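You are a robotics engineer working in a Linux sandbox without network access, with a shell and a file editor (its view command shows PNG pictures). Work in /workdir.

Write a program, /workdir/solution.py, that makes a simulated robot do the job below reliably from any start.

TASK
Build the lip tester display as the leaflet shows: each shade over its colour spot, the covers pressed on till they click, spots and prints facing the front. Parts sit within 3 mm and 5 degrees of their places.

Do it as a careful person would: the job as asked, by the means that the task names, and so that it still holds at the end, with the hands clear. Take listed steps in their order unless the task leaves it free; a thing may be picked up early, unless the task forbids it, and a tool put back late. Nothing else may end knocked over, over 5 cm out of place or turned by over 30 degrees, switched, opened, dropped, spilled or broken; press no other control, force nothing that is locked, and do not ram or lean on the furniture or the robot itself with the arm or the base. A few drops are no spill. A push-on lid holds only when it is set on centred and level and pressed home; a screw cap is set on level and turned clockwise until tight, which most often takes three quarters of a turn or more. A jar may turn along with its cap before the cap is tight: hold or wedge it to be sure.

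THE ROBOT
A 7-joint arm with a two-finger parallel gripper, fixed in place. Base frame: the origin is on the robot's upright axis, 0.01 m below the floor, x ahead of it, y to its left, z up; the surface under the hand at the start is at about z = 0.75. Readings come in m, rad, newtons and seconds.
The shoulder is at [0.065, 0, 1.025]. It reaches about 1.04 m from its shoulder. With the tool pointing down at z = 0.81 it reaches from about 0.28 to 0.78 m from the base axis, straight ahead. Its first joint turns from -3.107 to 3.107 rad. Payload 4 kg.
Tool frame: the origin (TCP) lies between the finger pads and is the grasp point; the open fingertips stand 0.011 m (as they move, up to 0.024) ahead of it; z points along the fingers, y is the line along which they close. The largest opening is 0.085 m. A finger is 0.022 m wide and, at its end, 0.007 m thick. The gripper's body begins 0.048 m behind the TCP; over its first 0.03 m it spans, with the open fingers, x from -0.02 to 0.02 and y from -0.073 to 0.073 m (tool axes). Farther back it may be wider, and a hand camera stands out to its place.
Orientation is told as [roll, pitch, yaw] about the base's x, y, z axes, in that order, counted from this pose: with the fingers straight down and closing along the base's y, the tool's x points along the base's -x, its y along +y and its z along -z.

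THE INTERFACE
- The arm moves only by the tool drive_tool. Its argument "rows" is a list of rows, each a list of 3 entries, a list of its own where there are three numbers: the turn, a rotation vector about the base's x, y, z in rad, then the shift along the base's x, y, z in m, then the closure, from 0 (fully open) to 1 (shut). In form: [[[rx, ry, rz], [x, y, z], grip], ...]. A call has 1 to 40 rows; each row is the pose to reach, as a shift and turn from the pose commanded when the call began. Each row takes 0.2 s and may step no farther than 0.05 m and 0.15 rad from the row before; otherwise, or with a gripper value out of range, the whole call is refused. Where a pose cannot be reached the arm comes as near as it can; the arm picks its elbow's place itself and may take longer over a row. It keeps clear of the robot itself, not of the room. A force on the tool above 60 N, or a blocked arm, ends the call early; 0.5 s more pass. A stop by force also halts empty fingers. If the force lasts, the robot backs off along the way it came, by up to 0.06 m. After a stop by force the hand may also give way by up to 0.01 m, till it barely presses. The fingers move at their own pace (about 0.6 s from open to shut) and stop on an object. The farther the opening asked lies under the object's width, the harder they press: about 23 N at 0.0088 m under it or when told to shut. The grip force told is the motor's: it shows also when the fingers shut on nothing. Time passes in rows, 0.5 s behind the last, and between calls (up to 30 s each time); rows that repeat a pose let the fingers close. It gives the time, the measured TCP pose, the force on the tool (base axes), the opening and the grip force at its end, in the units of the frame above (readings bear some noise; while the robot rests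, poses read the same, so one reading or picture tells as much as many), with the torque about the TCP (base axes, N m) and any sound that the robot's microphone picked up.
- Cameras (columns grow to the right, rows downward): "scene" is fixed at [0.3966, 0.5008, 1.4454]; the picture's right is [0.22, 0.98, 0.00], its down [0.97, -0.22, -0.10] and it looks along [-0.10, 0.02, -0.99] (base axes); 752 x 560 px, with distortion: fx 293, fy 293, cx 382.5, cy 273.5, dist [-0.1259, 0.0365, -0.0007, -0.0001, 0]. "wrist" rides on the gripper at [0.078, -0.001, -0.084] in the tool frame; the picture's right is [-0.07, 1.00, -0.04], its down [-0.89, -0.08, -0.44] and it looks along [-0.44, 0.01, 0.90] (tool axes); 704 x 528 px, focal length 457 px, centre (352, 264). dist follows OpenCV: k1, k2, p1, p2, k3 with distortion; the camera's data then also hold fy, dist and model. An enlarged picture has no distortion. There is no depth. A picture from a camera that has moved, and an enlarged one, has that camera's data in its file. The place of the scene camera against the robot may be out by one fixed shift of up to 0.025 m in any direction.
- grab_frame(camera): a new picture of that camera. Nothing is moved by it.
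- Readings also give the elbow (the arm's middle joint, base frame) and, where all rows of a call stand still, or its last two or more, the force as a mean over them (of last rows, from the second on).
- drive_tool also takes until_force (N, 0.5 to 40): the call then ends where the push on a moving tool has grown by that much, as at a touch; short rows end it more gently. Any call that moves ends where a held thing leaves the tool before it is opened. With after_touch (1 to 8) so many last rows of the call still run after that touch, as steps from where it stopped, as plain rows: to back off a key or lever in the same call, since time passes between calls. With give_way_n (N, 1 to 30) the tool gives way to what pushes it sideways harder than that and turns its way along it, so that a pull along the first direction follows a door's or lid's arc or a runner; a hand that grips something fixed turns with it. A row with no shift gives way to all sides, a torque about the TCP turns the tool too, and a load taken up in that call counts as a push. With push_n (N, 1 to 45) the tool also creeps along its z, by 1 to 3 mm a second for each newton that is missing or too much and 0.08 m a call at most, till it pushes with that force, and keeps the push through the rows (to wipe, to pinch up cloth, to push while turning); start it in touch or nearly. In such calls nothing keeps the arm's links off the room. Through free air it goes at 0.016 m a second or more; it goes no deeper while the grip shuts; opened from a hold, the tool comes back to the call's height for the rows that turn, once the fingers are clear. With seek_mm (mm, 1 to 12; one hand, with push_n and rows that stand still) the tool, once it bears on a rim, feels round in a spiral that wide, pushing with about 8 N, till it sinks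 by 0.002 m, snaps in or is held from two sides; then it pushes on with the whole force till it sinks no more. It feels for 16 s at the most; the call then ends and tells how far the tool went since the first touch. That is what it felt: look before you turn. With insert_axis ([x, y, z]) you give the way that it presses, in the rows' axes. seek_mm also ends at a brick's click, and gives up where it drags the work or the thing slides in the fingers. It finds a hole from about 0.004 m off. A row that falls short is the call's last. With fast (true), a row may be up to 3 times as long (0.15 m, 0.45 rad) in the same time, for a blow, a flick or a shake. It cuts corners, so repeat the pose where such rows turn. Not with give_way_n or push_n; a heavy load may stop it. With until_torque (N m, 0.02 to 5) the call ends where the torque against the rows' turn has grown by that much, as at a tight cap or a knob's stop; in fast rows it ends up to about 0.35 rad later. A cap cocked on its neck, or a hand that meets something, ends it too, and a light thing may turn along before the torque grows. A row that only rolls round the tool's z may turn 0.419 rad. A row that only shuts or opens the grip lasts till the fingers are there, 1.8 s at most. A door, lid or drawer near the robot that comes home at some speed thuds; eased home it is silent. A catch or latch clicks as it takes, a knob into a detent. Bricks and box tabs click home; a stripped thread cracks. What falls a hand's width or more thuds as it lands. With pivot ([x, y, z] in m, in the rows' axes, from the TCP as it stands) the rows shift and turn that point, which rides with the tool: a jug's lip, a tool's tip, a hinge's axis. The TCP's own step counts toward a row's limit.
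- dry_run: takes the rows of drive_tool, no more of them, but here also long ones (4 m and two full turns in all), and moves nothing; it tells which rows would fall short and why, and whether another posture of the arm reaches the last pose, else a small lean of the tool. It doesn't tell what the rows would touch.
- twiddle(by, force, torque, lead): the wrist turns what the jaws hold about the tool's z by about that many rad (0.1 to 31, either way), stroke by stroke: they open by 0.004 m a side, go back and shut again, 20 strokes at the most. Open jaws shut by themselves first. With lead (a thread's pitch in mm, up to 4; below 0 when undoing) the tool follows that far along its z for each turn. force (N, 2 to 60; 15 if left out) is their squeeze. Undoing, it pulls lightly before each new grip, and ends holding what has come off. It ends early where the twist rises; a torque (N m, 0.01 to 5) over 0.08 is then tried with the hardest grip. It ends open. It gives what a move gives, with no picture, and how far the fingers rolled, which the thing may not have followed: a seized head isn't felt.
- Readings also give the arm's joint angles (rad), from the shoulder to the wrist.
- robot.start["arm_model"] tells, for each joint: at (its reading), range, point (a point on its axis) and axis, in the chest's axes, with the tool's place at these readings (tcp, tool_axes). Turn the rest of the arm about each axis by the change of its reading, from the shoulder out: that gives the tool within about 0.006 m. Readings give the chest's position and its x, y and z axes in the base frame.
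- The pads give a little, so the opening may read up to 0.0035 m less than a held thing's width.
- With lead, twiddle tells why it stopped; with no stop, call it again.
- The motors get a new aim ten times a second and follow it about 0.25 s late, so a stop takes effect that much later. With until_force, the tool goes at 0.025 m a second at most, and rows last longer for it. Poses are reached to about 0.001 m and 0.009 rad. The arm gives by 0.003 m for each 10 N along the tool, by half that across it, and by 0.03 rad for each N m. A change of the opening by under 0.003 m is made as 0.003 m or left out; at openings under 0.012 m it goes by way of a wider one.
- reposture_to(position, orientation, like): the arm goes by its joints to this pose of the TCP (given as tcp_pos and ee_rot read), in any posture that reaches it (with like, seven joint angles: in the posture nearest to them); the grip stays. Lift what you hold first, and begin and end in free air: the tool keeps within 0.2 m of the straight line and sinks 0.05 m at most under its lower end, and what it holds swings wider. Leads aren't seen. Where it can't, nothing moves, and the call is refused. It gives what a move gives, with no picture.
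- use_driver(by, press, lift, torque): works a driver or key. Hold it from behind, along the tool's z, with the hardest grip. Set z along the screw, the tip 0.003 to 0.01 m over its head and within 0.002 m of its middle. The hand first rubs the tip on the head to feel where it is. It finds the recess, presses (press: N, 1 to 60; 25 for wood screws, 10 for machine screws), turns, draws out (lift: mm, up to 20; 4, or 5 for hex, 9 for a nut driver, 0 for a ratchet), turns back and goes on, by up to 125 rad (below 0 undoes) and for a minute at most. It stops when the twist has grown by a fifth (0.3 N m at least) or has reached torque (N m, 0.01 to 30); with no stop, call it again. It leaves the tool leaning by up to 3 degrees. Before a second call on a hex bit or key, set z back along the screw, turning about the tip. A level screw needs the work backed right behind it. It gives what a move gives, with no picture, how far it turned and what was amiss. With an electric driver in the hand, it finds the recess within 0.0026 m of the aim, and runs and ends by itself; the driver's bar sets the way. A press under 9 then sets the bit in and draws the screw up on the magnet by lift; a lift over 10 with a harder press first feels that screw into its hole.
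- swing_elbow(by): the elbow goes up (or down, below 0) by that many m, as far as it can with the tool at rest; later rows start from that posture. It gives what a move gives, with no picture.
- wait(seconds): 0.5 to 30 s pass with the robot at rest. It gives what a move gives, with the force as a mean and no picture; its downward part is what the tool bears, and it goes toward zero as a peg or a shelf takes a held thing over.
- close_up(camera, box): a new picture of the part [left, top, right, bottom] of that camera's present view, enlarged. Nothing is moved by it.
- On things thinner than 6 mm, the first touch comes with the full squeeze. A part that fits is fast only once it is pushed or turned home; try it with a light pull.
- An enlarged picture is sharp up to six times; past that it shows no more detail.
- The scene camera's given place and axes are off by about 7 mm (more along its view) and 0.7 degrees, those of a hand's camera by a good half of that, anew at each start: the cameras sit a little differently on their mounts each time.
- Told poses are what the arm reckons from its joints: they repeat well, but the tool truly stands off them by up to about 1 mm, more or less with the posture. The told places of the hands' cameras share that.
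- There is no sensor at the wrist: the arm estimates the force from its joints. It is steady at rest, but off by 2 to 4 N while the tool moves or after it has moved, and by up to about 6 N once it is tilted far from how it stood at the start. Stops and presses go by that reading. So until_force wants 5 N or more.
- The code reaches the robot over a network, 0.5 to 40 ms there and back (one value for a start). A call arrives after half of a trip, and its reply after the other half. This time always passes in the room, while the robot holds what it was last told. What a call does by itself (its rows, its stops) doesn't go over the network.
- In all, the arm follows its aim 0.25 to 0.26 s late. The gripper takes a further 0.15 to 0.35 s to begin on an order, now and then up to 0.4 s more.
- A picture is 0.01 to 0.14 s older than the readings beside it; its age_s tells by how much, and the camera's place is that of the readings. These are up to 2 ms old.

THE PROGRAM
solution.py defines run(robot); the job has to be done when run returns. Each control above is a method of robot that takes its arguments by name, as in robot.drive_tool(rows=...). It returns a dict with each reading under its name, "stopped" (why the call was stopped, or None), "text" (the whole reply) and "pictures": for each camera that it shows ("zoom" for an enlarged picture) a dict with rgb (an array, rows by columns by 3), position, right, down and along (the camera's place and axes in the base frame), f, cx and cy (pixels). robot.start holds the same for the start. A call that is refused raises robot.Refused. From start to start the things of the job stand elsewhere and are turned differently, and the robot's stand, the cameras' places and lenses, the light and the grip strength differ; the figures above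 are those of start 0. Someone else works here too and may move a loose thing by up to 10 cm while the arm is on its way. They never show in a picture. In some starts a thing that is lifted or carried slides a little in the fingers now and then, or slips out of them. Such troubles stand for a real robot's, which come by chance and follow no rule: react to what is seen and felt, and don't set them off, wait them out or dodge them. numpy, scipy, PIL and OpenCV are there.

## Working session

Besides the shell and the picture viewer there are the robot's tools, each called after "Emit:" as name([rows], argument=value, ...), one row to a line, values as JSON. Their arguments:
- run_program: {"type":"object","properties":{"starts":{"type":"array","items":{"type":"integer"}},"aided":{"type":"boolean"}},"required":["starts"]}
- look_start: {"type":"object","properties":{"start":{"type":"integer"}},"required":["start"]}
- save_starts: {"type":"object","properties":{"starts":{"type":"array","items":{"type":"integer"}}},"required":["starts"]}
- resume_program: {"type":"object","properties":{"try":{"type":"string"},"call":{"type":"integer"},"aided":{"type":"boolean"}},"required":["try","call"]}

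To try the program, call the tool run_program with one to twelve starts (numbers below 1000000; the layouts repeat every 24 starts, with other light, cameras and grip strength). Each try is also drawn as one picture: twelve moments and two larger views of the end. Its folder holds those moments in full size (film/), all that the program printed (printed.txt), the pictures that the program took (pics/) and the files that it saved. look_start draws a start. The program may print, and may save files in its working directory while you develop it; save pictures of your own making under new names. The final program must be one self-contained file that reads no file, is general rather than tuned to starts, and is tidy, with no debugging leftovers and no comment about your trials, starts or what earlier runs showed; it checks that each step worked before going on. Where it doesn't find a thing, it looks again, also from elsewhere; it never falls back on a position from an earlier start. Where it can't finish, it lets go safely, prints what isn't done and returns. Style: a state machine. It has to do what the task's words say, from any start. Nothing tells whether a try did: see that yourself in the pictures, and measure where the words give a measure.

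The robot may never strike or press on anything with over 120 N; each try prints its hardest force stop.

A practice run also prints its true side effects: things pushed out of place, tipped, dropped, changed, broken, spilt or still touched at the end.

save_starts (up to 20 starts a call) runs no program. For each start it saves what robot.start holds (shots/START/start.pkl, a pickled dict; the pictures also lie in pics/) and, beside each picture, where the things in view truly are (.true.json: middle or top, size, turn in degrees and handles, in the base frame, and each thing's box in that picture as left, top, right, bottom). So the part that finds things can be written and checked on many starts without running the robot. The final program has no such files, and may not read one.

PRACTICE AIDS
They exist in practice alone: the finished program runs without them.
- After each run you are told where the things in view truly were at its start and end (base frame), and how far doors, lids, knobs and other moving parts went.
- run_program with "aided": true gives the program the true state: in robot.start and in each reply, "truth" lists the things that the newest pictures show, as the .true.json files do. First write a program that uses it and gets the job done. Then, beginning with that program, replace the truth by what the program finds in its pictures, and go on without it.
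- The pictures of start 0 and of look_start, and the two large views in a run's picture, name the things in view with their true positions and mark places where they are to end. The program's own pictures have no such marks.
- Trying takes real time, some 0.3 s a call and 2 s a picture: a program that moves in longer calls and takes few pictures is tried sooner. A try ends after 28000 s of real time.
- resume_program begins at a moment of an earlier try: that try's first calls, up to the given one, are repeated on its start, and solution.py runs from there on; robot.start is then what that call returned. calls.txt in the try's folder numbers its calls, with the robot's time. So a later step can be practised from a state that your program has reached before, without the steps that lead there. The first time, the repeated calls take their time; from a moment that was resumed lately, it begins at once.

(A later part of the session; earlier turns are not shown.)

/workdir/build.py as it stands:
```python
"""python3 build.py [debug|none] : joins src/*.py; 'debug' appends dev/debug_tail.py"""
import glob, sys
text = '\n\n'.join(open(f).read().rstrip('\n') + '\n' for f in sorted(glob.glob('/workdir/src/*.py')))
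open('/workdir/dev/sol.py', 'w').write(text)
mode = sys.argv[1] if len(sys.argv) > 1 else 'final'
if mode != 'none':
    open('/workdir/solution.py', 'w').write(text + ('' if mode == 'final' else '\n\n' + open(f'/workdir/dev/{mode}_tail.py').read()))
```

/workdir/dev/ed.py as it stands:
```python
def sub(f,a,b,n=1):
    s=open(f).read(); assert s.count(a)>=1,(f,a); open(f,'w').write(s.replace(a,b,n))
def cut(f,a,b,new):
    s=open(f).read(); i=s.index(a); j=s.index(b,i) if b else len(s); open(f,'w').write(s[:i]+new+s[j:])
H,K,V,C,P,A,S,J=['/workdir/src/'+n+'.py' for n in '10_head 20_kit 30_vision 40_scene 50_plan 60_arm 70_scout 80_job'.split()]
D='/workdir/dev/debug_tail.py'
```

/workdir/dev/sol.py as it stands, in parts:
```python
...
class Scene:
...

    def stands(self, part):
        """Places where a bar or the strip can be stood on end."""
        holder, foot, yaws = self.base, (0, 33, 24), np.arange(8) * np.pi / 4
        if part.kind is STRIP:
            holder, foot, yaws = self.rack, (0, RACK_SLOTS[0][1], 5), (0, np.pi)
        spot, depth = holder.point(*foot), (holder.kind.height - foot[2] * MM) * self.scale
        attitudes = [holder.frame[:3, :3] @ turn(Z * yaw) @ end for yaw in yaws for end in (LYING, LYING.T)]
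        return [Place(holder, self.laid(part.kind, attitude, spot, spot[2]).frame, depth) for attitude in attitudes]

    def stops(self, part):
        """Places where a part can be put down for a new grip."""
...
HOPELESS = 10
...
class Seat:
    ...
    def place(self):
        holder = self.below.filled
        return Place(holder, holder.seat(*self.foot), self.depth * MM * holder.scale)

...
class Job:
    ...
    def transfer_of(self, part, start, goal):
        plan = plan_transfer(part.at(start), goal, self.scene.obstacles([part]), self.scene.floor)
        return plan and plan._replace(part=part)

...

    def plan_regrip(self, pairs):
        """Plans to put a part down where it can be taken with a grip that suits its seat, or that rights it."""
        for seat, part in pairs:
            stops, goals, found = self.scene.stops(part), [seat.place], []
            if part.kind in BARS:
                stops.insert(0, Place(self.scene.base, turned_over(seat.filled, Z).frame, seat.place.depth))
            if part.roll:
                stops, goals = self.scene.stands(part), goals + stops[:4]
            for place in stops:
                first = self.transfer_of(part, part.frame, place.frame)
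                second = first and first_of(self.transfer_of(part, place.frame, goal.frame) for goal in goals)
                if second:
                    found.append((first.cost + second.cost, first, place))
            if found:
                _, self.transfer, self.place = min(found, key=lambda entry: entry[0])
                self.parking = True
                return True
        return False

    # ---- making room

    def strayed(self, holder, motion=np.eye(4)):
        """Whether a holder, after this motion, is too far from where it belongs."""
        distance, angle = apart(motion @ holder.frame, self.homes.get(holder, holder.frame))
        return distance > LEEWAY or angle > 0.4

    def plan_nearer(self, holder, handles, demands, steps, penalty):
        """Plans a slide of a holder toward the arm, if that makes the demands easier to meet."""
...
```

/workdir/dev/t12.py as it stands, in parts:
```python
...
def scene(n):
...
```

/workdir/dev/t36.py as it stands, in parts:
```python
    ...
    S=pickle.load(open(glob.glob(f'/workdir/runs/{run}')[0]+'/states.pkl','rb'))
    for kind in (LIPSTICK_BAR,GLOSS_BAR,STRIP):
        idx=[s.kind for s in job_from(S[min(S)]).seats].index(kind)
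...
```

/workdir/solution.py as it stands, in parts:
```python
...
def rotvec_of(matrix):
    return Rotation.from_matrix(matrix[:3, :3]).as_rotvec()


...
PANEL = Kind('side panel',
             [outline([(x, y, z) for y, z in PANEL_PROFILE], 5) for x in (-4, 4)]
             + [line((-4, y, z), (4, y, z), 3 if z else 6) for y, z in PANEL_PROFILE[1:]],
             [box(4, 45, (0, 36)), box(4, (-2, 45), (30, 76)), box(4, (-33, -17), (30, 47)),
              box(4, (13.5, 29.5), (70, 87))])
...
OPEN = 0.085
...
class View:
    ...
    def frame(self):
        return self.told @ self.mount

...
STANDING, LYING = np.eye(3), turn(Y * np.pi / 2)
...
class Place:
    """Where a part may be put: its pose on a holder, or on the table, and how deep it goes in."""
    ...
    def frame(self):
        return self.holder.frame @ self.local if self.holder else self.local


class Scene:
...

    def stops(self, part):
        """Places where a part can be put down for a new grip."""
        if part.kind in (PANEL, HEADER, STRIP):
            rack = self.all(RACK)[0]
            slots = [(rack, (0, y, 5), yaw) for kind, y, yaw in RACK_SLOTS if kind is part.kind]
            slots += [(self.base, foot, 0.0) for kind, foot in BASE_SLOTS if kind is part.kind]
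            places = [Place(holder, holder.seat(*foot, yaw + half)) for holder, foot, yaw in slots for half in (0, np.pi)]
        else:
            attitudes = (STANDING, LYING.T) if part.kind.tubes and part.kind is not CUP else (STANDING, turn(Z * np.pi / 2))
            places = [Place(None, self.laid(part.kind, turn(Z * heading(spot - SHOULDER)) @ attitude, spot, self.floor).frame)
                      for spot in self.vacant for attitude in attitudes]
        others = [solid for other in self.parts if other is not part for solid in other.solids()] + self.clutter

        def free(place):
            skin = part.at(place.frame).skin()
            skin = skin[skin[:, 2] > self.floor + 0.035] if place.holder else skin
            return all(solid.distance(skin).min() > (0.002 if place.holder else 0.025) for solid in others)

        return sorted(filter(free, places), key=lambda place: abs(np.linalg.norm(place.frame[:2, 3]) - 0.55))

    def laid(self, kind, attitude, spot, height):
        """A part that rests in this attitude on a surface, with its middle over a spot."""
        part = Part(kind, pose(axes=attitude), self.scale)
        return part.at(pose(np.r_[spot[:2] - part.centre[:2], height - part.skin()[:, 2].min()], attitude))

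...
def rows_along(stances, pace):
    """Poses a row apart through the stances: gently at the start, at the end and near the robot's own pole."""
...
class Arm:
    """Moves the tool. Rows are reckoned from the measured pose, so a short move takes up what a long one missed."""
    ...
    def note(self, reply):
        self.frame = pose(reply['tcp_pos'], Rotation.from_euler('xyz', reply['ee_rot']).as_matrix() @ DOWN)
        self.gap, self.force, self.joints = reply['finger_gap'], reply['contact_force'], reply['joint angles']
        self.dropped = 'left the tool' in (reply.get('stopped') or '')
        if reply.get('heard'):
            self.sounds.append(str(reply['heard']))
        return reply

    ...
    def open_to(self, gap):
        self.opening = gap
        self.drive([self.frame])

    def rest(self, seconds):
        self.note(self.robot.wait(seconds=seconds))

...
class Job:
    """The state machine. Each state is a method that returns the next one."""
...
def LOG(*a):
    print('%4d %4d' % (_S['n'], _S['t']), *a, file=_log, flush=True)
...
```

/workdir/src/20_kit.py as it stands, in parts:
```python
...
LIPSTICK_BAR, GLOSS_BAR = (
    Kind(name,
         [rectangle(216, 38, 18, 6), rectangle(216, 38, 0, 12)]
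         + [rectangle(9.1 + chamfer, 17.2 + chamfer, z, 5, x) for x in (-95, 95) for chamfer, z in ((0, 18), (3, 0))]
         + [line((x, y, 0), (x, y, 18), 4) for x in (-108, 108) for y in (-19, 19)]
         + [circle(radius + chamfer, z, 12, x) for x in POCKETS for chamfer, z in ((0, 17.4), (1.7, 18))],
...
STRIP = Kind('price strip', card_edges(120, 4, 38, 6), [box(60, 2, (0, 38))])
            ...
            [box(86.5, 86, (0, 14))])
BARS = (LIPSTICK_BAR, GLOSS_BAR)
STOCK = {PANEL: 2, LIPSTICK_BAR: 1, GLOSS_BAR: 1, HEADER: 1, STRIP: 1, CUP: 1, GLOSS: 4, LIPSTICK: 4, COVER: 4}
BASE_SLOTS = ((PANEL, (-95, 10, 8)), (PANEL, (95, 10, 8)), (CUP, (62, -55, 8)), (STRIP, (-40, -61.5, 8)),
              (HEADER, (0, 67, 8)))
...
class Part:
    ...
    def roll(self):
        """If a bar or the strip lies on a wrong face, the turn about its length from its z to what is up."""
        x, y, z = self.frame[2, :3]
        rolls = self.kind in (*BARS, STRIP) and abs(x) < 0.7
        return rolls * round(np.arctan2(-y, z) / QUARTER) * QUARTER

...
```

```bash
cd /workdir/dev && export OMP_NUM_THREADS=1 && cat > /tmp/e.py <<'EOF'
from ed import *
cut(J,"    def plan_regrip","    # ---- making room",'''    def plan_regrip(self, pairs):
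        """Plans to put a part down, once or twice, so that it can then be taken with a grip that suits its seat."""
        for seat, part in pairs:
            stops = self.scene.stops(part) + self.scene.stands(part)
            firsts = {stop: self.transfer_of(part, part.frame, stop.frame) for stop in stops}
            lasts = {stop: any(firsts.values()) and self.transfer_of(part, stop.frame, seat.place.frame)
                     for stop in stops}
            costs = {(a, b): firsts[a].cost + lasts[b].cost + HOPELESS * (a is not b)
                     for a, b in itertools.product(stops, stops) if firsts[a] and lasts[b]}
            for a, b in sorted(costs, key=costs.get):
                if a is b or self.transfer_of(part, a.frame, b.frame):
                    self.transfer, self.place, self.parking = firsts[a], a, True
                    return True
        return False

''')
sub(C,'''        """Places where a bar or the strip can be stood on end."""
''','''        """Places where a bar or the strip that has tumbled can be stood on end."""
        if part.upright or part.kind not in BLOCKS:
            return []
''')
sub(K,"rolls = self.kind in (*BARS, STRIP) and","rolls = self.kind in BLOCKS and")
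sub(K,"BARS = (LIPSTICK_BAR, GLOSS_BAR)\n","BARS = (LIPSTICK_BAR, GLOSS_BAR)\nBLOCKS = (*BARS, STRIP)\n")
EOF
PYTHONPATH=$PYTHONPATH:. python3 /tmp/e.py && python3 ../build.py none
(python3 t36.py 0 031_start66 031_start68 031_start70 031_start71 > /tmp/a.txt & python3 t36.py 1 031_start53 031_start58 031_start87 031_start71 > /tmp/b.txt; wait); cat /tmp/a.txt /tmp/b.txt | grep -v ^choose
```

```text
031_start66 lipstick bar 180 on None: 0.8* 1.5 t5
031_start66 lipstick bar 90 on None: 1.4* 1.8 t5
031_start66 gloss bar 180 on None: 0.8* 0.7 t4
031_start66 gloss bar 90 on None: 0.9* 0.5 t4
031_start66 price strip 90 on panel rack: drag drag 2.4* 4.1 t42
031_start66 price strip -90 on panel rack: drag 2.5* 0.4* 4.1 t70
031_start68 lipstick bar 180 on None: 0.9* 1.5 t2
031_start68 lipstick bar 90 on None: 1.0* 0.9* 1.5 t5
031_start68 gloss bar 180 on None: 0.9* 2.1 t2
031_start68 gloss bar 90 on None: 2.6* 1.6 t3
031_start68 price strip 90 on panel rack: drag drag drag drag drag drag t57
031_start68 price strip -90 on panel rack: drag drag drag FAIL search t36
031_start70 lipstick bar 180 on None: 0.9* 0.7 t3
031_start70 lipstick bar 90 on None: 1.9* 0.9 t4
031_start70 gloss bar 180 on None: 0.9* 0.6 t4
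031_start70 gloss bar 90 on None: 1.0* 0.7 t4
031_start70 price strip 90 on panel rack: drag drag 3.4* 3.0 t44
031_start70 price strip -90 on panel rack: drag drag drag 3.1* 1.1 t43
031_start71 lipstick bar 180 on None: 1.7* 0.6* 1.0 t7
031_start71 lipstick bar 90 on None: 0.8* 0.5* 1.0 t6
031_start53 lipstick bar 180 on None: 4.0* 1.1 t2
031_start53 lipstick bar 90 on None: 2.2* 3.2 t2
031_start53 gloss bar 180 on None: 3.9* 2.5 t2
031_start53 gloss bar 90 on None: 2.3* 3.2 t2
031_start53 price strip 90 on panel rack: drag drag drag drag FAIL search t20
031_start53 price strip -90 on panel rack: drag drag drag drag drag 5.3* t29
031_start58 lipstick bar 180 on None: 1.1* 1.3 t2
031_start58 lipstick bar 90 on None: 1.6* 1.9 t2
031_start58 gloss bar 180 on None: 0.7* 1.5 t2
031_start58 gloss bar 90 on None: 1.6* 1.8 t3
031_start58 price strip 90 on None: 3.6* 1.2* 0.8 t31
031_start58 price strip -90 on panel rack: FAIL search t6
031_start87 lipstick bar 180 on None: 0.8* 1.0 t4
031_start87 lipstick bar 90 on None: 1.3* 1.8 t4
031_start87 gloss bar 180 on None: 0.8* 0.8 t4
031_start87 gloss bar 90 on None: 0.9* 0.7 t4
031_start87 price strip 90 on panel rack: 2.8* 3.4 t32
031_start87 price strip -90 on panel rack: 3.5* 1.3 t31
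031_start71 lipstick bar 180 on None: 1.1* 0.6* 1.0 t9
031_start71 lipstick bar 90 on None: 2.1* 1.1 t3
```

```bash
cd /workdir/dev && export OMP_NUM_THREADS=1 && cat > /tmp/e.py <<'EOF'
from ed import *
cut(C,"    def stands(self, part):","    def stops(self, part):",'')
sub(C,"    def laid(self, kind,",'''    def stands(self, part):
        """Places where a bar or the strip that has tumbled can be stood on end."""
        if part.upright or part.kind not in BLOCKS:
            return []
        feet = self.stops(part) if part.kind is STRIP else [
            Place(self.base, self.base.seat(0, 33, 24, yaw)) for yaw in np.arange(8) * np.pi / 4]
        ends = [self.laid(part.kind, end, np.zeros(2), 0).frame for end in (LYING, LYING.T)]
        return [Place(foot.holder, foot.frame @ end, foot.depth) for foot in feet for end in ends]

    def laid(self, kind,''')
EOF
PYTHONPATH=$PYTHONPATH:. python3 /tmp/e.py && cat > drop.py <<'EOF'
# development only: lets go of parts on purpose to practise the recoveries
import zlib
_drop = {'rows': None, 'done': Counter()}
_pick = Job.pick
def pick(s):
    kind = s.transfer.part.kind
    rng = _drop.setdefault('rng', np.random.default_rng(zlib.crc32(s.scene.base.frame.tobytes())))
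    _drop['rows'] = None
    if _drop['done'][kind] < 1 and rng.random() < CHANCE.get(kind, 0):
        _drop['rows'] = int(rng.choice([0, 1, 2, 3, 4, 5, 6, 8, 10])); _drop['done'][kind] += 1
    return _pick(s)
Job.pick = pick
_armfollow = Arm.follow
def _f(s, way, pace):
    k = _drop['rows']
    if k is None: return _armfollow(s, way, pace)
    _drop['rows'] = None
    if s.opening > 0: return _armfollow(s, way, pace)
    frames = rows_along(way, pace); k = min(k, max(len(frames) - 4, 0)); c = 1 - (s.gap + 0.008) / OPEN
    rows = [[rotvec_of(f @ inverse(s.frame)).tolist(), (f - s.frame)[:3, 3].tolist(), 1.0 if i < k else float(c)] for i, f in enumerate(frames[:k + 3])]
    s.note(s.robot.drive_tool(rows=rows)); s.rest(1); s.open_to(0); s.dropped = s.gap < 0.002
    LOG('NOTE DROP', k, 'gap %.1f' % (s.gap * 1e3))
    return False
Arm.follow = _f
_finish = Job.finish
def finish(s):
    if s.seat and s.seat.kind not in (PANEL, *BARS) and not s.scout.held and s.seat in s.seats:
        LOG('NOTE GIVEUP', s.seat.kind.name)
        bad = [x for x in s.seats if x.kind is s.seat.kind and not x.part]
        s.steps = [[x for x in st if x not in bad and x.below not in bad] for st in s.steps]
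        return s.choose
    return _finish(s)
Job.finish = finish
EOF
cat > mkdrop.sh <<'EOF'
#!/bin/sh
cd /workdir && python3 build.py debug && echo "CHANCE = {$1}" >> solution.py && cat dev/drop.py >> solution.py && python3 -c "import ast;ast.parse(open('/workdir/solution.py').read())"
EOF
chmod +x mkdrop.sh; ./mkdrop.sh "PANEL:.25, LIPSTICK_BAR:.5, GLOSS_BAR:.5, LIPSTICK:.2, GLOSS:.3, COVER:.3, CUP:.8, STRIP:1, HEADER:1"; sed -i 's/for kind in (LIPSTICK_BAR,GLOSS_BAR,STRIP)/for kind in (STRIP,)/' t36.py
(python3 t36.py 0 031_start66 031_start68 031_start70 > /tmp/a.txt & python3 t36.py 1 031_start53 031_start58 031_start87 > /tmp/b.txt; wait); cat /tmp/a.txt /tmp/b.txt | grep -v ^choose
```

```text
031_start66 price strip 90 on panel rack: FAIL search t6
031_start66 price strip -90 on panel rack: FAIL search t6
031_start68 price strip 90 on panel rack: drag drag drag drag drag drag t72
031_start68 price strip -90 on panel rack: drag drag drag drag FAIL search t52
031_start70 price strip 90 on panel rack: drag drag 3.4* 3.0 t55
031_start70 price strip -90 on panel rack: FAIL search t6
031_start53 price strip 90 on panel rack: drag drag 4.5* 3.0 t33
031_start53 price strip -90 on panel rack: drag drag drag drag FAIL search t22
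031_start58 price strip 90 on None: 3.2* 1.2* 0.8 t37
031_start58 price strip -90 on panel rack: drag drag drag drag drag 5.3* t53
031_start87 price strip 90 on panel rack: 2.7* 3.4 t38
031_start87 price strip -90 on panel rack: 3.8* 1.3 t36
```

Emit:
run_program(starts=[72,73,74,75,76,78,83], aided=true)

```text
start 72: the program ran to its end; ended at 399 s after 250 calls; force stops 0; side effects: none; picture: runs/032_start72/film.png
truly, at the start (base frame, m): display base middle [0.51, 0.435, 0.762], turned 121.0 degrees; stepped side panel middle [0.403, 0.659, 0.801], turned -145.0 degrees; stepped side panel middle [0.37, 0.635, 0.801], turned -145.0 degrees; lipstick bar middle [0.259, 0.578, 0.759], turned 128.0 degrees; gloss bar middle [0.134, 0.546, 0.759], turned 124.0 degrees; header card middle [0.435, 0.681, 0.86], turned 125.0 degrees; price strip middle [0.338, 0.613, 0.775], turned -55.0 degrees; matt lipstick middle [0.822, 0.253, 0.785], turned 54.0 degrees; matt lipstick middle [0.704, 0.302, 0.785], turned -123.0 degrees; matt lipstick middle [0.61, 0.481, 0.785], turned -76.0 degrees; matt lipstick middle [0.656, 0.404, 0.785], turned -149.0 degrees; sealed lip gloss middle [0.608, 0.249, 0.798], turned -54.0 degrees; sealed lip gloss middle [0.639, 0.218, 0.798], turned -14.0 degrees; sealed lip gloss middle [0.671, 0.187, 0.798], turned -74.0 degrees; sealed lip gloss middle [0.577, 0.28, 0.798], turned -83.0 degrees; wand cup middle [0.414, 0.336, 0.783], turned 60.0 degrees
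truly, at the end (base frame, m): display base middle [0.51, 0.435, 0.762], turned 121.0 degrees; stepped side panel middle [0.403, 0.659, 0.801], turned -145.0 degrees; stepped side panel middle [0.451, 0.516, 0.804], turned 121.0 degrees; lipstick bar middle [0.259, 0.578, 0.759], turned 128.0 degrees; gloss bar middle [0.134, 0.546, 0.759], turned 124.0 degrees; header card middle [0.435, 0.681, 0.86], turned 125.0 degrees; price strip middle [0.338, 0.613, 0.775], turned -55.0 degrees; matt lipstick middle [0.822, 0.253, 0.785], turned 54.0 degrees; matt lipstick middle [0.704, 0.302, 0.785], turned -123.0 degrees; matt lipstick middle [0.61, 0.481, 0.785], turned -76.0 degrees; matt lipstick middle [0.656, 0.404, 0.785], turned -149.0 degrees; sealed lip gloss middle [0.608, 0.249, 0.798], turned -54.0 degrees; sealed lip gloss middle [0.639, 0.218, 0.798], turned -14.0 degrees; sealed lip gloss middle [0.671, 0.187, 0.798], turned -74.0 degrees; sealed lip gloss middle [0.577, 0.28, 0.798], turned -83.0 degrees; wand cup middle [0.414, 0.336, 0.783], turned 60.0 degrees
choose: no grip brings a side panel to its place
choose: no grip brings a side panel to its place
choose: no grip brings a side panel to its place
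choose: no grip brings a side panel to its place
Not done: 1 x side panel, 1 x lipstick bar, 1 x gloss bar, 4 x lipstick, 4 x lip gloss, 4 x cover, 1 x wand cup, 1 x price strip, 1 x header card

start 73: the program ran to its end; ended at 2219 s after 1181 calls; force stops 6, the hardest at 67 N; side effects: lb header on the floor; lb cup on the floor; picture: runs/032_start73/film.png
truly, at the start (base frame, m): display base middle [0.465, 0.456, 0.756], turned -151.0 degrees; stepped side panel middle [0.37, 0.717, 0.796], turned -148.0 degrees; stepped side panel middle [0.335, 0.695, 0.796], turned -148.0 degrees; lipstick bar middle [0.233, 0.605, 0.753], turned 138.0 degrees; gloss bar middle [0.196, 0.526, 0.753], turned 127.0 degrees; header card middle [0.404, 0.738, 0.856], turned 122.0 degrees; price strip middle [0.301, 0.674, 0.769], turned -58.0 degrees; matt lipstick middle [0.398, 0.261, 0.779], turned 104.0 degrees; matt lipstick middle [0.718, 0.3, 0.779], turned 4.0 degrees; matt lipstick middle [0.507, 0.134, 0.779], turned -166.0 degrees; matt lipstick middle [0.643, 0.388, 0.779], turned 64.0 degrees; sealed lip gloss middle [0.66, 0.213, 0.793], turned -116.0 degrees; sealed lip gloss middle [0.636, 0.251, 0.793], turned 167.0 degrees; sealed lip gloss middle [0.684, 0.175, 0.793], turned 35.0 degrees; sealed lip gloss middle [0.611, 0.289, 0.793], turned 109.0 degrees; wand cup middle [0.46, 0.125, 0.777], turned -81.0 degrees
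truly, at the end (base frame, m): display base middle [0.465, 0.456, 0.756], turned -151.0 degrees; stepped side panel middle [0.381, 0.396, 0.799], turned -151.0 degrees; stepped side panel middle [0.56, 0.497, 0.799], turned -151.0 degrees; lipstick bar middle [0.458, 0.469, 0.8], turned -151.0 degrees; gloss bar middle [0.482, 0.427, 0.844], turned -151.0 degrees; header card middle [-0.14, 0.514, 0.006], turned -14.0 degrees; price strip middle [0.351, 0.645, 0.774], turned -30.0 degrees; matt lipstick middle [0.515, 0.501, 0.832], turned 163.0 degrees; matt lipstick middle [0.477, 0.481, 0.832], turned -56.0 degrees; matt lipstick middle [0.44, 0.46, 0.832], turned 149.0 degrees; matt lipstick middle [0.402, 0.438, 0.832], turned -4.0 degrees; sealed lip gloss middle [0.538, 0.458, 0.883], turned -96.0 degrees; sealed lip gloss middle [0.501, 0.437, 0.883], turned -179.0 degrees; sealed lip gloss middle [0.463, 0.416, 0.883], turned 56.0 degrees; sealed lip gloss middle [0.426, 0.395, 0.883], turned 123.0 degrees; wand cup middle [-0.2, -0.653, 0.019], turned -36.0 degrees
carry: the side panel slipped out of the fingers
pick: the lipstick bar slipped out of the fingers
carry: the lip gloss slipped out of the fingers
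carry: the cover slipped out of the fingers
carry: the wand cup slipped out of the fingers
carry: the arm does not get there
carry: the arm does not get there
choose: no grip brings a wand cup to its place
carry: the price strip slipped out of the fingers
pick: the fingers did not close on the price strip
carry: the header card slipped out of the fingers
The display is built.

start 74: the program ran to its end; ended at 1712 s after 912 calls; force stops 0; side effects: none; picture: runs/032_start74/film.png
truly, at the start (base frame, m): display base middle [0.438, 0.402, 0.745], turned 130.0 degrees; stepped side panel middle [0.37, 0.704, 0.784], turned -143.0 degrees; stepped side panel middle [0.337, 0.679, 0.784], turned -143.0 degrees; lipstick bar middle [0.18, 0.574, 0.742], turned -55.0 degrees; gloss bar middle [0.26, 0.602, 0.742], turned -58.0 degrees; header card middle [0.401, 0.727, 0.843], turned 127.0 degrees; price strip middle [0.306, 0.656, 0.758], turned -53.0 degrees; matt lipstick middle [0.331, 0.325, 0.768], turned -28.0 degrees; matt lipstick middle [0.549, 0.086, 0.768], turned -179.0 degrees; matt lipstick middle [0.713, 0.18, 0.768], turned 35.0 degrees; matt lipstick middle [0.552, 0.532, 0.768], turned -44.0 degrees; sealed lip gloss middle [0.644, 0.309, 0.781], turned -77.0 degrees; sealed lip gloss middle [0.708, 0.248, 0.781], turned -167.0 degrees; sealed lip gloss middle [0.612, 0.339, 0.781], turned -42.0 degrees; sealed lip gloss middle [0.676, 0.278, 0.781], turned 93.0 degrees; wand cup middle [0.561, 0.488, 0.766], turned -77.0 degrees
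truly, at the end (base frame, m): display base middle [0.439, 0.399, 0.745], turned 129.0 degrees; stepped side panel middle [0.495, 0.316, 0.787], turned 129.0 degrees; stepped side panel middle [0.368, 0.47, 0.787], turned 129.0 degrees; lipstick bar middle [0.451, 0.41, 0.788], turned 130.0 degrees; gloss bar middle [0.414, 0.378, 0.83], turned 129.0 degrees; header card middle [0.385, 0.355, 0.846], turned 129.0 degrees; price strip middle [0.271, 0.639, 0.801], turned 32.0 degrees; matt lipstick middle [0.465, 0.394, 0.819], turned -173.0 degrees; matt lipstick middle [0.438, 0.427, 0.819], turned -47.0 degrees; matt lipstick middle [0.411, 0.459, 0.819], turned -79.0 degrees; sealed lip gloss middle [0.454, 0.329, 0.869], turned -23.0 degrees; sealed lip gloss middle [0.428, 0.362, 0.869], turned -98.0 degrees; sealed lip gloss middle [0.401, 0.395, 0.869], turned -121.0 degrees; sealed lip gloss middle [0.374, 0.426, 0.869], turned 133.0 degrees; wand cup middle [0.442, 0.487, 0.774], turned -157.0 degrees; lipstick cover middle [0.465, 0.394, 0.838], turned 79.0 degrees
carry: the side panel slipped out of the fingers
pick: the gloss bar slipped out of the fingers
carry: the lip gloss slipped out of the fingers
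approach: the wand cup is not where it was
carry: the wand cup slipped out of the fingers
insert: the wand cup does not go into its place
insert: the wand cup does not go into its place
check: the wand cup does not sit in its place
check: the wand cup does not sit in its place
check: the wand cup does not sit in its place
carry: the price strip slipped out of the fingers
pick: the fingers did not close on the price strip
pick: the fingers did not close on the price strip
pick: the fingers did not close on the price strip
approach: the price strip is not where it was
carry: the header card slipped out of the fingers
The display is built.

start 75: the program ran to its end; ended at 3149 s after 1722 calls; force stops 3, the hardest at 105 N; side effects: lb header was dropped, not set down; picture: runs/032_start75/film.png
truly, at the start (base frame, m): display base middle [0.609, 0.066, 0.744], turned 108.0 degrees; stepped side panel middle [0.625, 0.304, 0.779], turned -179.0 degrees; stepped side panel middle [0.588, 0.303, 0.779], turned -179.0 degrees; lipstick bar middle [0.471, 0.357, 0.741], turned 87.0 degrees; gloss bar middle [0.329, 0.363, 0.741], turned -97.0 degrees; header card middle [0.66, 0.305, 0.833], turned 91.0 degrees; price strip middle [0.552, 0.302, 0.755], turned -89.0 degrees; matt lipstick middle [0.353, -0.12, 0.765], turned -126.0 degrees; matt lipstick middle [0.392, 0.106, 0.765], turned -20.0 degrees; matt lipstick middle [0.383, -0.186, 0.765], turned 44.0 degrees; matt lipstick middle [0.442, 0.132, 0.765], turned -178.0 degrees; sealed lip gloss middle [0.554, -0.25, 0.776], turned -146.0 degrees; sealed lip gloss middle [0.577, -0.173, 0.776], turned -94.0 degrees; sealed lip gloss middle [0.565, -0.211, 0.776], turned 155.0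 degrees; sealed lip gloss middle [0.588, -0.134, 0.776], turned -168.0 degrees; wand cup middle [0.667, -0.199, 0.763], turned -91.0 degrees
truly, at the end (base frame, m): display base middle [0.609, 0.066, 0.744], turned 108.0 degrees; stepped side panel middle [0.572, 0.149, 0.782], turned 108.0 degrees; stepped side panel middle [0.629, -0.023, 0.782], turned 108.0 degrees; lipstick bar middle [0.623, 0.071, 0.783], turned 108.0 degrees; gloss bar middle [0.581, 0.057, 0.821], turned 108.0 degrees; header card middle [0.439, 0.046, 0.748], turned 84.0 degrees; price strip middle [0.553, 0.303, 0.755], turned -89.0 degrees; matt lipstick middle [0.59, 0.013, 0.766], turned -69.0 degrees; matt lipstick middle [0.629, 0.053, 0.811], turned -31.0 degrees; matt lipstick middle [0.618, 0.089, 0.811], turned 122.0 degrees; matt lipstick middle [0.604, 0.125, 0.811], turned 111.0 degrees; sealed lip gloss middle [0.61, 0.006, 0.838], turned 1.0 degrees; sealed lip gloss middle [0.577, -0.173, 0.776], turned -94.0 degrees; sealed lip gloss middle [0.565, -0.211, 0.776], turned 155.0 degrees; sealed lip gloss middle [0.588, -0.134, 0.776], turned -168.0 degrees; wand cup middle [0.64, 0.139, 0.77], turned 79.0 degrees
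carry: the lipstick slipped out of the fingers
choose: no grip brings a lipstick to its place
choose: no grip brings a lipstick to its place
choose: no grip brings a lipstick to its place
carry: the lip gloss slipped out of the fingers
pick: the cover is not between the fingers
carry: the cover slipped out of the fingers
carry: the wand cup slipped out of the fingers
pick: the wand cup is not between the fingers
carry: the price strip slipped out of the fingers
pick: the fingers did not close on the price strip
review: the arm does not get there
review: the arm does not get there
review: the arm does not get there
carry: the header card slipped out of the fingers
The display is built.

start 76: the program ran to its end; ended at 1308 s after 722 calls; force stops 0; side effects: none; picture: runs/032_start76/film.png
truly, at the start (base frame, m): display base middle [0.307, 0.462, 0.758], turned 52.0 degrees; stepped side panel middle [0.222, 0.733, 0.794], turned 56.0 degrees; stepped side panel middle [0.201, 0.702, 0.794], turned -124.0 degrees; lipstick bar middle [0.087, 0.53, 0.755], turned 140.0 degrees; gloss bar middle [0.118, 0.613, 0.755], turned -56.0 degrees; header card middle [0.242, 0.763, 0.848], turned 146.0 degrees; price strip middle [0.181, 0.672, 0.77], turned -34.0 degrees; matt lipstick middle [0.516, 0.139, 0.779], turned 1.0 degrees; matt lipstick middle [0.396, 0.614, 0.779], turned -134.0 degrees; matt lipstick middle [0.471, 0.546, 0.779], turned -112.0 degrees; matt lipstick middle [0.345, 0.215, 0.779], turned 34.0 degrees; sealed lip gloss middle [0.469, 0.373, 0.791], turned 36.0 degrees; sealed lip gloss middle [0.429, 0.382, 0.791], turned 160.0 degrees; sealed lip gloss middle [0.509, 0.364, 0.791], turned 52.0 degrees; sealed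 lip gloss middle [0.548, 0.354, 0.791], turned -56.0 degrees; wand cup middle [0.689, 0.392, 0.777], turned -139.0 degrees
truly, at the end (base frame, m): display base middle [0.309, 0.458, 0.758], turned 49.0 degrees; stepped side panel middle [0.242, 0.395, 0.797], turned 49.0 degrees; stepped side panel middle [0.362, 0.535, 0.797], turned 49.0 degrees; lipstick bar middle [0.32, 0.451, 0.798], turned 49.0 degrees; gloss bar middle [0.287, 0.479, 0.837], turned 50.0 degrees; header card middle [0.242, 0.763, 0.848], turned 146.0 degrees; price strip middle [0.181, 0.672, 0.77], turned -34.0 degrees; matt lipstick middle [0.282, 0.407, 0.827], turned 99.0 degrees; matt lipstick middle [0.307, 0.436, 0.827], turned -82.0 degrees; matt lipstick middle [0.332, 0.466, 0.827], turned -60.0 degrees; matt lipstick middle [0.358, 0.496, 0.827], turned 128.0 degrees; sealed lip gloss middle [0.249, 0.435, 0.873], turned 56.0 degrees; sealed lip gloss middle [0.274, 0.464, 0.873], turned -165.0 degrees; sealed lip gloss middle [0.299, 0.493, 0.873], turned 77.0 degrees; sealed lip gloss middle [0.325, 0.523, 0.873], turned -20.0 degrees; wand cup middle [0.517, 0.135, 0.777], turned 66.0 degrees
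carry: the side panel slipped out of the fingers
carry: the cover slipped out of the fingers
align: the lipstick is not seen where it was
align: the lipstick is not seen where it was
carry: the wand cup slipped out of the fingers
insert: the wand cup does not go into its place
insert: the wand cup does not go into its place
insert: the wand cup does not go into its place
insert: the wand cup does not go into its place
Not done: 1 x wand cup, 1 x price strip, 1 x header card

start 78: the program ran to its end; ended at 2212 s after 1227 calls; force stops 0; side effects: lb header on the floor; lb strip on the floor; picture: runs/032_start78/film.png
truly, at the start (base frame, m): display base middle [0.496, 0.337, 0.761], turned -179.0 degrees; stepped side panel middle [0.613, 0.604, 0.799], turned -144.0 degrees; stepped side panel middle [0.581, 0.58, 0.799], turned 36.0 degrees; lipstick bar middle [0.337, 0.609, 0.758], turned 98.0 degrees; gloss bar middle [0.445, 0.578, 0.758], turned -63.0 degrees; header card middle [0.643, 0.626, 0.855], turned 126.0 degrees; price strip middle [0.551, 0.558, 0.774], turned -54.0 degrees; matt lipstick middle [0.474, 0.142, 0.783], turned 170.0 degrees; matt lipstick middle [0.7, 0.267, 0.783], turned 147.0 degrees; matt lipstick middle [0.712, 0.216, 0.783], turned -178.0 degrees; matt lipstick middle [0.523, -0.012, 0.783], turned -7.0 degrees; sealed lip gloss middle [0.715, 0.088, 0.796], turned -1.0 degrees; sealed lip gloss middle [0.726, 0.047, 0.796], turned -142.0 degrees; sealed lip gloss middle [0.704, 0.129, 0.796], turned -135.0 degrees; sealed lip gloss middle [0.737, 0.006, 0.796], turned 30.0 degrees; wand cup middle [0.567, 0.195, 0.781], turned -4.0 degrees
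truly, at the end (base frame, m): display base middle [0.498, 0.338, 0.761], turned 180.0 degrees; stepped side panel middle [0.594, 0.327, 0.802], turned 180.0 degrees; stepped side panel middle [0.403, 0.328, 0.802], turned 180.0 degrees; lipstick bar middle [0.499, 0.352, 0.803], turned -180.0 degrees; gloss bar middle [0.499, 0.305, 0.843], turned 180.0 degrees; header card middle [0.194, 0.397, 0.012], turned -61.0 degrees; price strip middle [-0.532, 0.953, 0.011], turned -171.0 degrees; matt lipstick middle [0.56, 0.353, 0.833], turned -136.0 degrees; matt lipstick middle [0.519, 0.352, 0.833], turned 101.0 degrees; matt lipstick middle [0.479, 0.352, 0.833], turned 170.0 degrees; matt lipstick middle [0.438, 0.352, 0.833], turned 109.0 degrees; sealed lip gloss middle [0.56, 0.306, 0.88], turned -150.0 degrees; sealed lip gloss middle [0.519, 0.305, 0.88], turned -1.0 degrees; sealed lip gloss middle [0.477, 0.3, 0.881], turned 146.0 degrees; sealed lip gloss middle [0.439, 0.299, 0.881], turned -169.0 degrees; wand cup middle [0.435, 0.394, 0.789], turned -38.0 degrees
carry: the lipstick bar slipped out of the fingers
carry: the lip gloss slipped out of the fingers
carry: the wand cup slipped out of the fingers
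pick: the wand cup is not between the fingers
check: the wand cup does not sit in its place
check: the wand cup does not sit in its place
check: the wand cup does not sit in its place
check: the wand cup does not sit in its place
carry: the price strip slipped out of the fingers
choose: no grip brings a price strip to its place
carry: the header card slipped out of the fingers
The display is built.

start 83: the program ran to its end; ended at 2308 s after 1284 calls; force stops 0; side effects: lb header was dropped, not set down; picture: runs/032_start83/film.png
truly, at the start (base frame, m): display base middle [0.326, 0.475, 0.754], turned -36.0 degrees; stepped side panel middle [0.171, 0.692, 0.794], turned -131.0 degrees; stepped side panel middle [0.143, 0.661, 0.794], turned -131.0 degrees; lipstick bar middle [0.016, 0.55, 0.751], turned 136.0 degrees; gloss bar middle [0.204, 0.312, 0.751], turned 149.0 degrees; header card middle [0.197, 0.722, 0.854], turned 139.0 degrees; price strip middle [0.117, 0.631, 0.767], turned -41.0 degrees; matt lipstick middle [0.438, 0.188, 0.777], turned -106.0 degrees; matt lipstick middle [0.143, 0.462, 0.777], turned 102.0 degrees; matt lipstick middle [0.366, 0.249, 0.777], turned 167.0 degrees; matt lipstick middle [0.398, 0.21, 0.777], turned 153.0 degrees; sealed lip gloss middle [0.532, 0.357, 0.791], turned -74.0 degrees; sealed lip gloss middle [0.497, 0.387, 0.791], turned 174.0 degrees; sealed lip gloss middle [0.6, 0.298, 0.791], turned -123.0 degrees; sealed lip gloss middle [0.566, 0.328, 0.791], turned 30.0 degrees; wand cup middle [0.314, 0.309, 0.775], turned 167.0 degrees
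truly, at the end (base frame, m): display base middle [0.326, 0.475, 0.754], turned -36.0 degrees; stepped side panel middle [0.415, 0.424, 0.797], turned -36.0 degrees; stepped side panel middle [0.25, 0.544, 0.797], turned -36.0 degrees; lipstick bar middle [0.317, 0.462, 0.798], turned -36.0 degrees; gloss bar middle [0.346, 0.502, 0.841], turned -36.0 degrees; header card middle [0.164, 0.355, 0.753], turned 99.0 degrees; price strip middle [0.131, 0.658, 0.771], turned -28.0 degrees; matt lipstick middle [0.265, 0.5, 0.83], turned -64.0 degrees; matt lipstick middle [0.299, 0.475, 0.83], turned 109.0 degrees; matt lipstick middle [0.335, 0.45, 0.83], turned -108.0 degrees; matt lipstick middle [0.37, 0.425, 0.83], turned -152.0 degrees; sealed lip gloss middle [0.537, 0.483, 0.751], turned 102.0 degrees; sealed lip gloss middle [0.48, 0.379, 0.789], turned 169.0 degrees; sealed lip gloss middle [0.6, 0.298, 0.791], turned -123.0 degrees; sealed lip gloss middle [0.566, 0.328, 0.791], turned 30.0 degrees; wand cup middle [0.346, 0.388, 0.784], turned 170.0 degrees
carry: the gloss bar slipped out of the fingers
carry: the lip gloss slipped out of the fingers
carry: the price strip slipped out of the fingers
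choose: no grip brings a price strip to its place
choose: no grip brings a price strip to its place
choose: no grip brings a price strip to its place
choose: no grip brings a price strip to its place
carry: the header card slipped out of the fingers
The display is built.
```

```bash
cd /workdir && python3 dev/sum.py runs/032* | sed -E 's/\{@[0-9]+ carry the [a-z ]+ slipped out of the fingers\}//g; s/!!@[0-9]+ (drive_tool|wait) None thud +\[[^]]*\]/thud/g'
```

```text
032_start72 calib 0.88 scale 1.047 clutter BBoo |P {@157 regrip False False} {@179 regrip False False} {@201 regrip False False} {@224 regrip False False} {@249 VERDICT ['side panel[199.4 -1.6 0.6] y0 t0', 'lipstick bar[251.8 157.2 -46. ] y7 t0', 'gloss bar[288.8 232.1 -}  249  399 real 401 cpu 77 MB 366
032_start73 calib 0.94 scale 1.076 clutter Bo |P {@162 DROP 3 gap 0.0} {@162 forget side panel [416.9 642. 928.2] 0.00}  |P |P1.3/24 |W !!@257 drive_tool stopped in row 6: the held thing left the tool; the commanded pose is now the measured one None  {@257 forget lipstick bar [233.2 606.9 798.4] 0.95} {@257 pick the lipstick bar slipped out of the fingers} |W |B |L |L |L |L |G |G |G {@401 DROP 5 gap 0.0} {@401 forget lip gloss [568.9 333.6 916.2] 0.94}  |G |G |C |C |C |C thud {@532 DROP 4 gap 0.0} {@532 forget cover [485.5 319.3 897.2] 0.85}  |C |U thud !!@579 wait None thud, thud, thud, thud  [0.29, 0.323, -0.082, 1.567, 0.03, 1.255, 0.0] {@580 DROP 4 gap 0.0} {@580 forget wand cup [464. 148.5 996.7] 0.96}  {@586 follow panel rack [3.1 0.1]} |U ap@647:0.65/1 !!@652 drive_tool stopped in row 37: the force on the tool passed its limit at 66 N (the readings are from after t !!@653 drive_tool stopped in row 5: the force on the tool passed its limit at 67 N (the readings are from after th !!@654 drive_tool stopped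 in row 5: the force on the tool passed its limit at 67 N (the readings are from after th {@654 carry the arm does not get there} !!@655 drive_tool stopped in row 5: the force on the tool passed its limit at 67 N (the readings are from after th !!@656 drive_tool stopped in row 5: the force on the tool passed its limit at 66 N (the readings are from after th !!@657 drive_tool stopped in row 5: the force on the tool passed its limit at 65 N (the readings are from after th {@657 carry the arm does not get there} slid@659[409.1, 1452.2, 795.0]t90 down4 {@676 forget wand cup [205.8 801.2 756.9] 0.70} {@743 regrip False False} {@765 GIVEUP wand cup} {@775 follow panel rack [4.9 0.1]} {@775 slide panel rack 21 from home [75.1 0.1]} {@785 follow panel rack [5.5 0.1]} {@785 slide panel rack 12 from home [149.3 0.1]} {@795 follow panel rack [4.1 0.1]} {@795 slide panel rack 5 from home [195.1 0.2]} |S {@804 DROP 8 gap 0.0} {@804 forget price strip [ 211.9 558.7 1016.1] 0.95}  {@822 regrip False False} {@827 drag price strip [ 13. -22.5 0. ]} {@841 regrip False False} {@846 drag price strip [ 13. -22.5 0. ]} {@860 regrip False False} {@865 drag price strip [ 13. -22.5 0. ]} {@879 regrip False False} {@884 drag price strip [ 13. -22.5 0. ]} {@898 regrip True [ 0.5 -0.8 0. 133.7 577.4 813. ]} |S4.0/90 !!@904 drive_tool stopped in row 1: the held thing left the tool; the commanded pose is now the measured one None  {@905 pick the fingers did not close on the price strip} {@918 forget price strip [219.2 536.8 773.3] 0.32} {@926 regrip False False} {@931 drag price strip [ 13. -22.5 0. ]} {@945 GIVEUP price strip} |H !!@954 wait None thud, thud  [1.321, 0.695, 0.204, 0.606, -0.175, 1.792, -2.222] {@955 DROP 2 gap 0.0} {@955 forget header card [ 232.9 565.9 1023.6] 0.00}  {@1155 GIVEUP header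 card} {@1165 slide panel rack 19 from home [114.3 0. ]} {@1175 slide panel rack 11 from home [36. 0.]} {@1180 VERDICT ['price strip[ 51.2 -154.3 1.8] y121 t90', 'header card[ 501. -416.3 -853.5] y137 t90']} 1180 2219 real 2281 cpu 543 MB 997
032_start74 calib 0.87 scale 1.045 clutter |P {@148 DROP 0 gap 0.0} {@148 forget side panel [338.4 666. 877.1] 0.00}  {@158 forget lipstick bar [179. 572.8 743.6] 0.14} |P seek13 ch@186:0.85/4 |P al@195:0.9/3 ch@201:0.88/3 |W ch@216:0.95/3 |B !!@223 drive_tool stopped in row 5: the held thing left the tool; the commanded pose is now the measured one None  {@223 forget gloss bar [258.2 600.6 780.5] 0.95} {@223 pick the gloss bar slipped out of the fingers} {@229 follow display base [3.3 0.2]} |B |L |L |L |L |G |G thud {@335 DROP 10 gap 0.0} {@335 forget lip gloss [448.7 388.5 921.7] 0.97}  |G2.0/75 |G |G |C |C |C |C al@484:0.67/2 |U ap@505:0.38/0 {@505 approach the wand cup is not where it was} |U thud {@525 DROP 10 gap 0.0} {@525 forget wand cup [503.5 489.8 866.4] 0.88}  {@542 regrip True [ 0. 0. 1. 547. 85.8 733.9]} |U1.8/56 slid@549[82.6, -458.7, 74.4]t90 down14 {@551 insert the wand cup does not go into its place} slid@553[82.0, -457.7, 74.2]t90 down14 |U slid@583[-1.5, -1.3, 14.2]t180 seek13 down14 {@588 insert the wand cup does not go into its place} slid@591[-1.9, -1.7, 13.9]t180 down13 {@601 check the wand cup does not sit in its place} |U slid@631[-0.6, -1.0, 10.0]t179 down10 {@641 check the wand cup does not sit in its place} |U slid@663[-0.8, -1.0, 11.6]t178 down11 {@673 check the wand cup does not sit in its place} {@673 GIVEUP wand cup} {@683 follow panel rack [4. 0.4]} {@683 slide panel rack 4 from home [36. 5.9]} |S {@693 DROP 8 gap 0.0} {@693 forget price strip [325.6 593.3 969. ] 0.00}  {@715 regrip True [ -0.5 0.9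 0. 283.7 620.5 801.6]} |S3.2/90 !!@720 drive_tool stopped in row 1: the held thing left the tool; the commanded pose is now the measured one None  {@721 pick the fingers did not close on the price strip} {@734 regrip True [ -0.5 0.9 0. 285.3 621.3 801.8]} |S3.3/90 {@740 pick the fingers did not close on the price strip} {@754 regrip True [ -0.5 0.9 0. 285.4 621.5 801.9]} |S2.6/90 !!@759 drive_tool stopped in row 1: the held thing left the tool; the commanded pose is now the measured one None  {@760 pick the fingers did not close on the price strip} {@773 forget price strip [377.2 590.8 763. ] 0.21} {@793 regrip True [ -0.5 0.9 0. 285.7 621.1 802. ]} |S2.0/90 slid@802[-0.3, -1.1, -1.8]t90 {@828 regrip True [ 0.5 -0.9 0. 264.4 655.2 801.8]} |S ap@830:0.35/0 {@830 approach the price strip is not where it was} {@846 GIVEUP price strip} |H1.5/40 ap@848:0.91/3 thud {@856 DROP 4 gap 0.0} {@856 forget header card [ 345.3 622.5 1055.9] 0.00}  |H slid@883[-2.0, 0.2, 2.9]t1 {@895 again} {@911 VERDICT ['lipstick[ 0.8 -2.2 0.1] y0 t0', 'wand cup[ 1.5 -0.1 0.2] y0 t180', 'price strip[334.2 44. 40.3] y-97}  911 1712 real 1832 cpu 372 MB 856
032_start75 calib 0.92 scale 0.951 clutter Boo |P |P |W |B |L thud {@214 DROP 8 gap 0.0} {@214 forget lipstick [590.8 -26. 902.9] 0.94}  |L |L |L {@271 regrip False False} {@294 regrip False False} {@322 regrip False False} {@353 GIVEUP lipstick} |G {@363 DROP 10 gap 0.0} {@363 forget lip gloss [598.8 -5.7 908.8] 0.95}  !!@570 drive_tool None None SHORT [1.955, 0.62, 1.009, 2.45, 0.906, 0.489, -1.826] !!@572 drive_tool None None SHORT [1.953, 0.618, 1.009, 2.447, 0.904, 0.492, -1.822] !!@650 drive_tool None None SHORT [1.866, 0.579, 0.901, 2.449, 0.951, 0.534, -1.873] !!@652 drive_tool None None SHORT [1.868, 0.581, 0.902, 2.45, 0.955, 0.532, -1.874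] {@696 GIVEUP lip gloss} |C |C |C ap@749:0.51/1 pi@752:0.56/1 {@752 pick the cover is not between the fingers} |C thud {@802 DROP 10 gap 0.0} {@802 forget cover [545.2 -34.5 858.9] 0.86}  |C |U {@885 DROP 1 gap 0.0} {@885 forget wand cup [ 675.9 -147.6 861.1] 0.97}  {@916 regrip True [ 0. 0. 1. 329.2 362.5 732.1]} |U1.8/64 ap@918:0.62/1 pi@921:0.58/1 {@921 pick the wand cup is not between the fingers} {@962 regrip True [ 0. 0. 1. 474.1 414.5 732.1]} |U1.5/64 slid@969[-188.9, 653.7, 80.7]t90 {@984 forget wand cup [474.1 414.5 762. ] 0.14} {@990 regrip True [ 0. 0. 1. 329.2 362.5 732.1]} |U slid@997[-129.2, -81.6, 70.2]t90 |U |S {@1042 DROP 2 gap 0.0} {@1042 forget price strip [552.7 301.4 948.5] 0.00}  |S2.0/10 {@1248 pick the fingers did not close on the price strip} !!@1267 drive_tool stopped in row 18: the arm was blocked (hand on something outside); the commanded pose is now th !!@1268 drive_tool stopped in row 6: the force on the tool passed its limit at 68 N (the readings are from after th !!@1270 drive_tool stopped in row 18: the arm was blocked (hand on something outside); the commanded pose is now th {@1271 review the arm does not get there} {@1287 forget price strip [741. 159.8 757.4] 0.08} !!@1288 drive_tool stopped in row 18: the force on the tool passed its limit at 60 N (the readings are from after t !!@1289 drive_tool stopped in row 5: the arm was blocked (hand on something outside); the commanded pose is now the !!@1291 drive_tool stopped in row 18: the arm was blocked (hand on something outside); the commanded pose is now th {@1292 review the arm does not get there} !!@1303 drive_tool stopped in row 12: the force on the tool passed its limit at 105 N (the readings are from after  !!@1304 drive_tool stopped in row 5: the arm was blocked (hand on something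 outside); the commanded pose is now the !!@1306 drive_tool stopped in row 18: the arm was blocked (hand on something outside); the commanded pose is now th {@1307 review the arm does not get there} {@1307 GIVEUP price strip} |H thud {@1317 DROP 10 gap 0.0} {@1317 forget header card [548.2 45.6 923.1] 0.00}  {@1329 forget cover [476.9 -36.9 742.3] 0.21} {@1410 forget lip gloss [1001. 46.2 754.3] 0.22} {@1716 GIVEUP header card} {@1721 VERDICT ['lipstick[38.6 -0.7 -0.1] y0 t0', 'lip gloss[ -0.2 -12.4 -18.1] y0 t90', 'lip gloss[-38.3 -12.4 -18.1} 1721 3148 real 2970 cpu 820 MB 877
032_start76 calib 0.89 scale 0.970 clutter Booo |P {@151 DROP 5 gap 0.0} {@151 forget side panel [224.5 667.2 878. ] 0.00}  |P |P2.4/24 |W |B |L |L |L |L seek11 |G slid@292[0.2, -0.9, -2.8]t1 |G |G |G |C thud {@353 DROP 4 gap 0.0} {@353 forget cover [417.6 352.5 877. ] 0.97}  |C |C |C al@422:0.6/4 down3 |C2.6/75 al@449:0.55/6 {@449 align the lipstick is not seen where it was} |C2.1/75 al@480:0.53/7 {@480 align the lipstick is not seen where it was} |C2.6/75 al@510:0.6/7 down3 |U thud {@541 DROP 4 gap 0.0} {@541 forget wand cup [621.8 419.8 870. ] 0.93}  {@601 regrip False False} {@606 drag wand cup [-20.1 -12.2 -0.1]} {@624 regrip True [ 0. 0. 1. 514.5 137.9 744.8]} |U4.1/75 ap@626:0.66/0 slid@631[-122.3, -145.1, 80.4]t90 seek5 down5 |U slid@660[-0.8, -0.3, 10.2]t179 seek12 down12 {@665 insert the wand cup does not go into its place} slid@668[-1.0, -0.7, 9.9]t179 seek12 down12 {@673 insert the wand cup does not go into its place} slid@675[127.2, -340.2, 14.8]t179 |U slid@702[-0.7, 0.4, 9.9]t180 seek12 down12 {@707 insert the wand cup does not go into its place} slid@710[-1.1, 0.0, 10.2]t180 seek12 down12 {@715 insert the wand cup does not go into its place} {@721 VERDICT ['lipstick bar[1.9 1.6 0.2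] y0 t0', 'lipstick[2. 1.5 0.6] y0 t0', 'lipstick[1.5 1.6 0.6] y0 t0', 'lips}  721 1308 real 1383 cpu 195 MB 902
032_start78 calib 0.93 scale 1.008 clutter BBo |P |P1.4/24 |W thud {@182 DROP 6 gap 0.0} {@182 forget lipstick bar [429.7 497.7 858.2] 0.95}  |W |B |L |L |L |L |G |G thud {@314 DROP 4 gap 0.0} {@314 forget lip gloss [ 615.3 3.8 1022.6] 0.95}  |G ch@342:0.67/1 |G |G |C |C |C |C2.3/64 |U thud {@491 DROP 2 gap 0.0} {@491 forget wand cup [567.4 194. 970.4] 0.94}  |U1.4/56 pi@515:0.56/0 {@515 pick the wand cup is not between the fingers} |U1.4/56 slid@537[1.1, 0.5, 12.1]t173 seek4 ch@545:0.34/1 {@549 check the wand cup does not sit in its place} |U slid@576[0.6, -0.1, 11.1]t180 down12 {@586 check the wand cup does not sit in its place} |U slid@608[0.7, -0.7, 10.4]t178 down11 {@618 check the wand cup does not sit in its place} |U slid@640[0.7, 0.3, 10.4]t179 down11 {@650 check the wand cup does not sit in its place} {@665 GIVEUP wand cup} {@675 follow panel rack [4.2 0. ]} {@675 slide panel rack 19 from home [77.6 11. ]} {@685 follow panel rack [6.4 0.3]} {@685 slide panel rack 11 from home [154.3 22.4]} |S {@695 DROP 4 gap 0.0} {@695 forget price strip [ 360. 469.4 1016.5] 0.93}  {@709 regrip False False} {@714 drag price strip [-26. 0. 0.]} {@726 forget price strip [330.1 357.5 752.3] 0.36} {@789 regrip False False} {@811 GIVEUP price strip} |H thud !!@820 wait None thud, thud  [0.923, 0.681, 0.405, 0.651, -0.424, 1.754, -2.044] {@821 DROP 3 gap 0.0} {@821 forget header card [ 450.3 453.4 1032.3] 0.00}  {@831 forget lip gloss [437.8 305.5 879.6] 0.22} {@1027 GIVEUP lip gloss} {@1201 GIVEUP header card} {@1211 slide panel rack 15 from home [72.2 11.5]} {@1221 follow panel rack [6.4 0.3]} {@1221 slide panel rack 7 from home [9.6 2.2]} {@1226 VERDICT ['lip gloss[0.8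 6.2 1.2] y0 t9', 'lip gloss[-1.5 7.2 1.2] y0 t10', 'wand cup[ 0.5 -0.5 0.3] y0 t180', } 1226 2212 real 2222 cpu 456 MB 953
032_start83 calib 0.91 scale 1.074 clutter Boo |P |P |W |B thud {@199 DROP 2 gap 0.0} {@199 forget gloss bar [214.2 328.6 853.9] 0.93}  |B |L |L |L |L |G thud {@299 DROP 3 gap 0.0} {@299 forget lip gloss [468.2 427.7 927.7] 0.96}  {@309 forget lip gloss [497.8 386.2 790.1] 0.18} {@615 GIVEUP lip gloss} |C |C |C |C |U ch@692:0.62/2 |S {@706 DROP 5 gap 0.0} {@706 forget price strip [148.7 598.4 935.5] 0.00}  {@737 regrip False False} {@781 regrip False False} {@829 regrip False False} {@882 regrip False False} {@936 GIVEUP price strip} |H1.5/32 thud {@946 DROP 8 gap 0.0} {@946 forget header card [ 266.8 429.2 1101.2] 0.00}  {@1272 GIVEUP header card} {@1283 VERDICT ['lip gloss[245.5 -21. -91.5] y0 t30', 'lip gloss[202.5 -21. -91.5] y0 t30', 'lip gloss[159.5 -21. -91} 1283 2308 real 2327 cpu 645 MB 969
```

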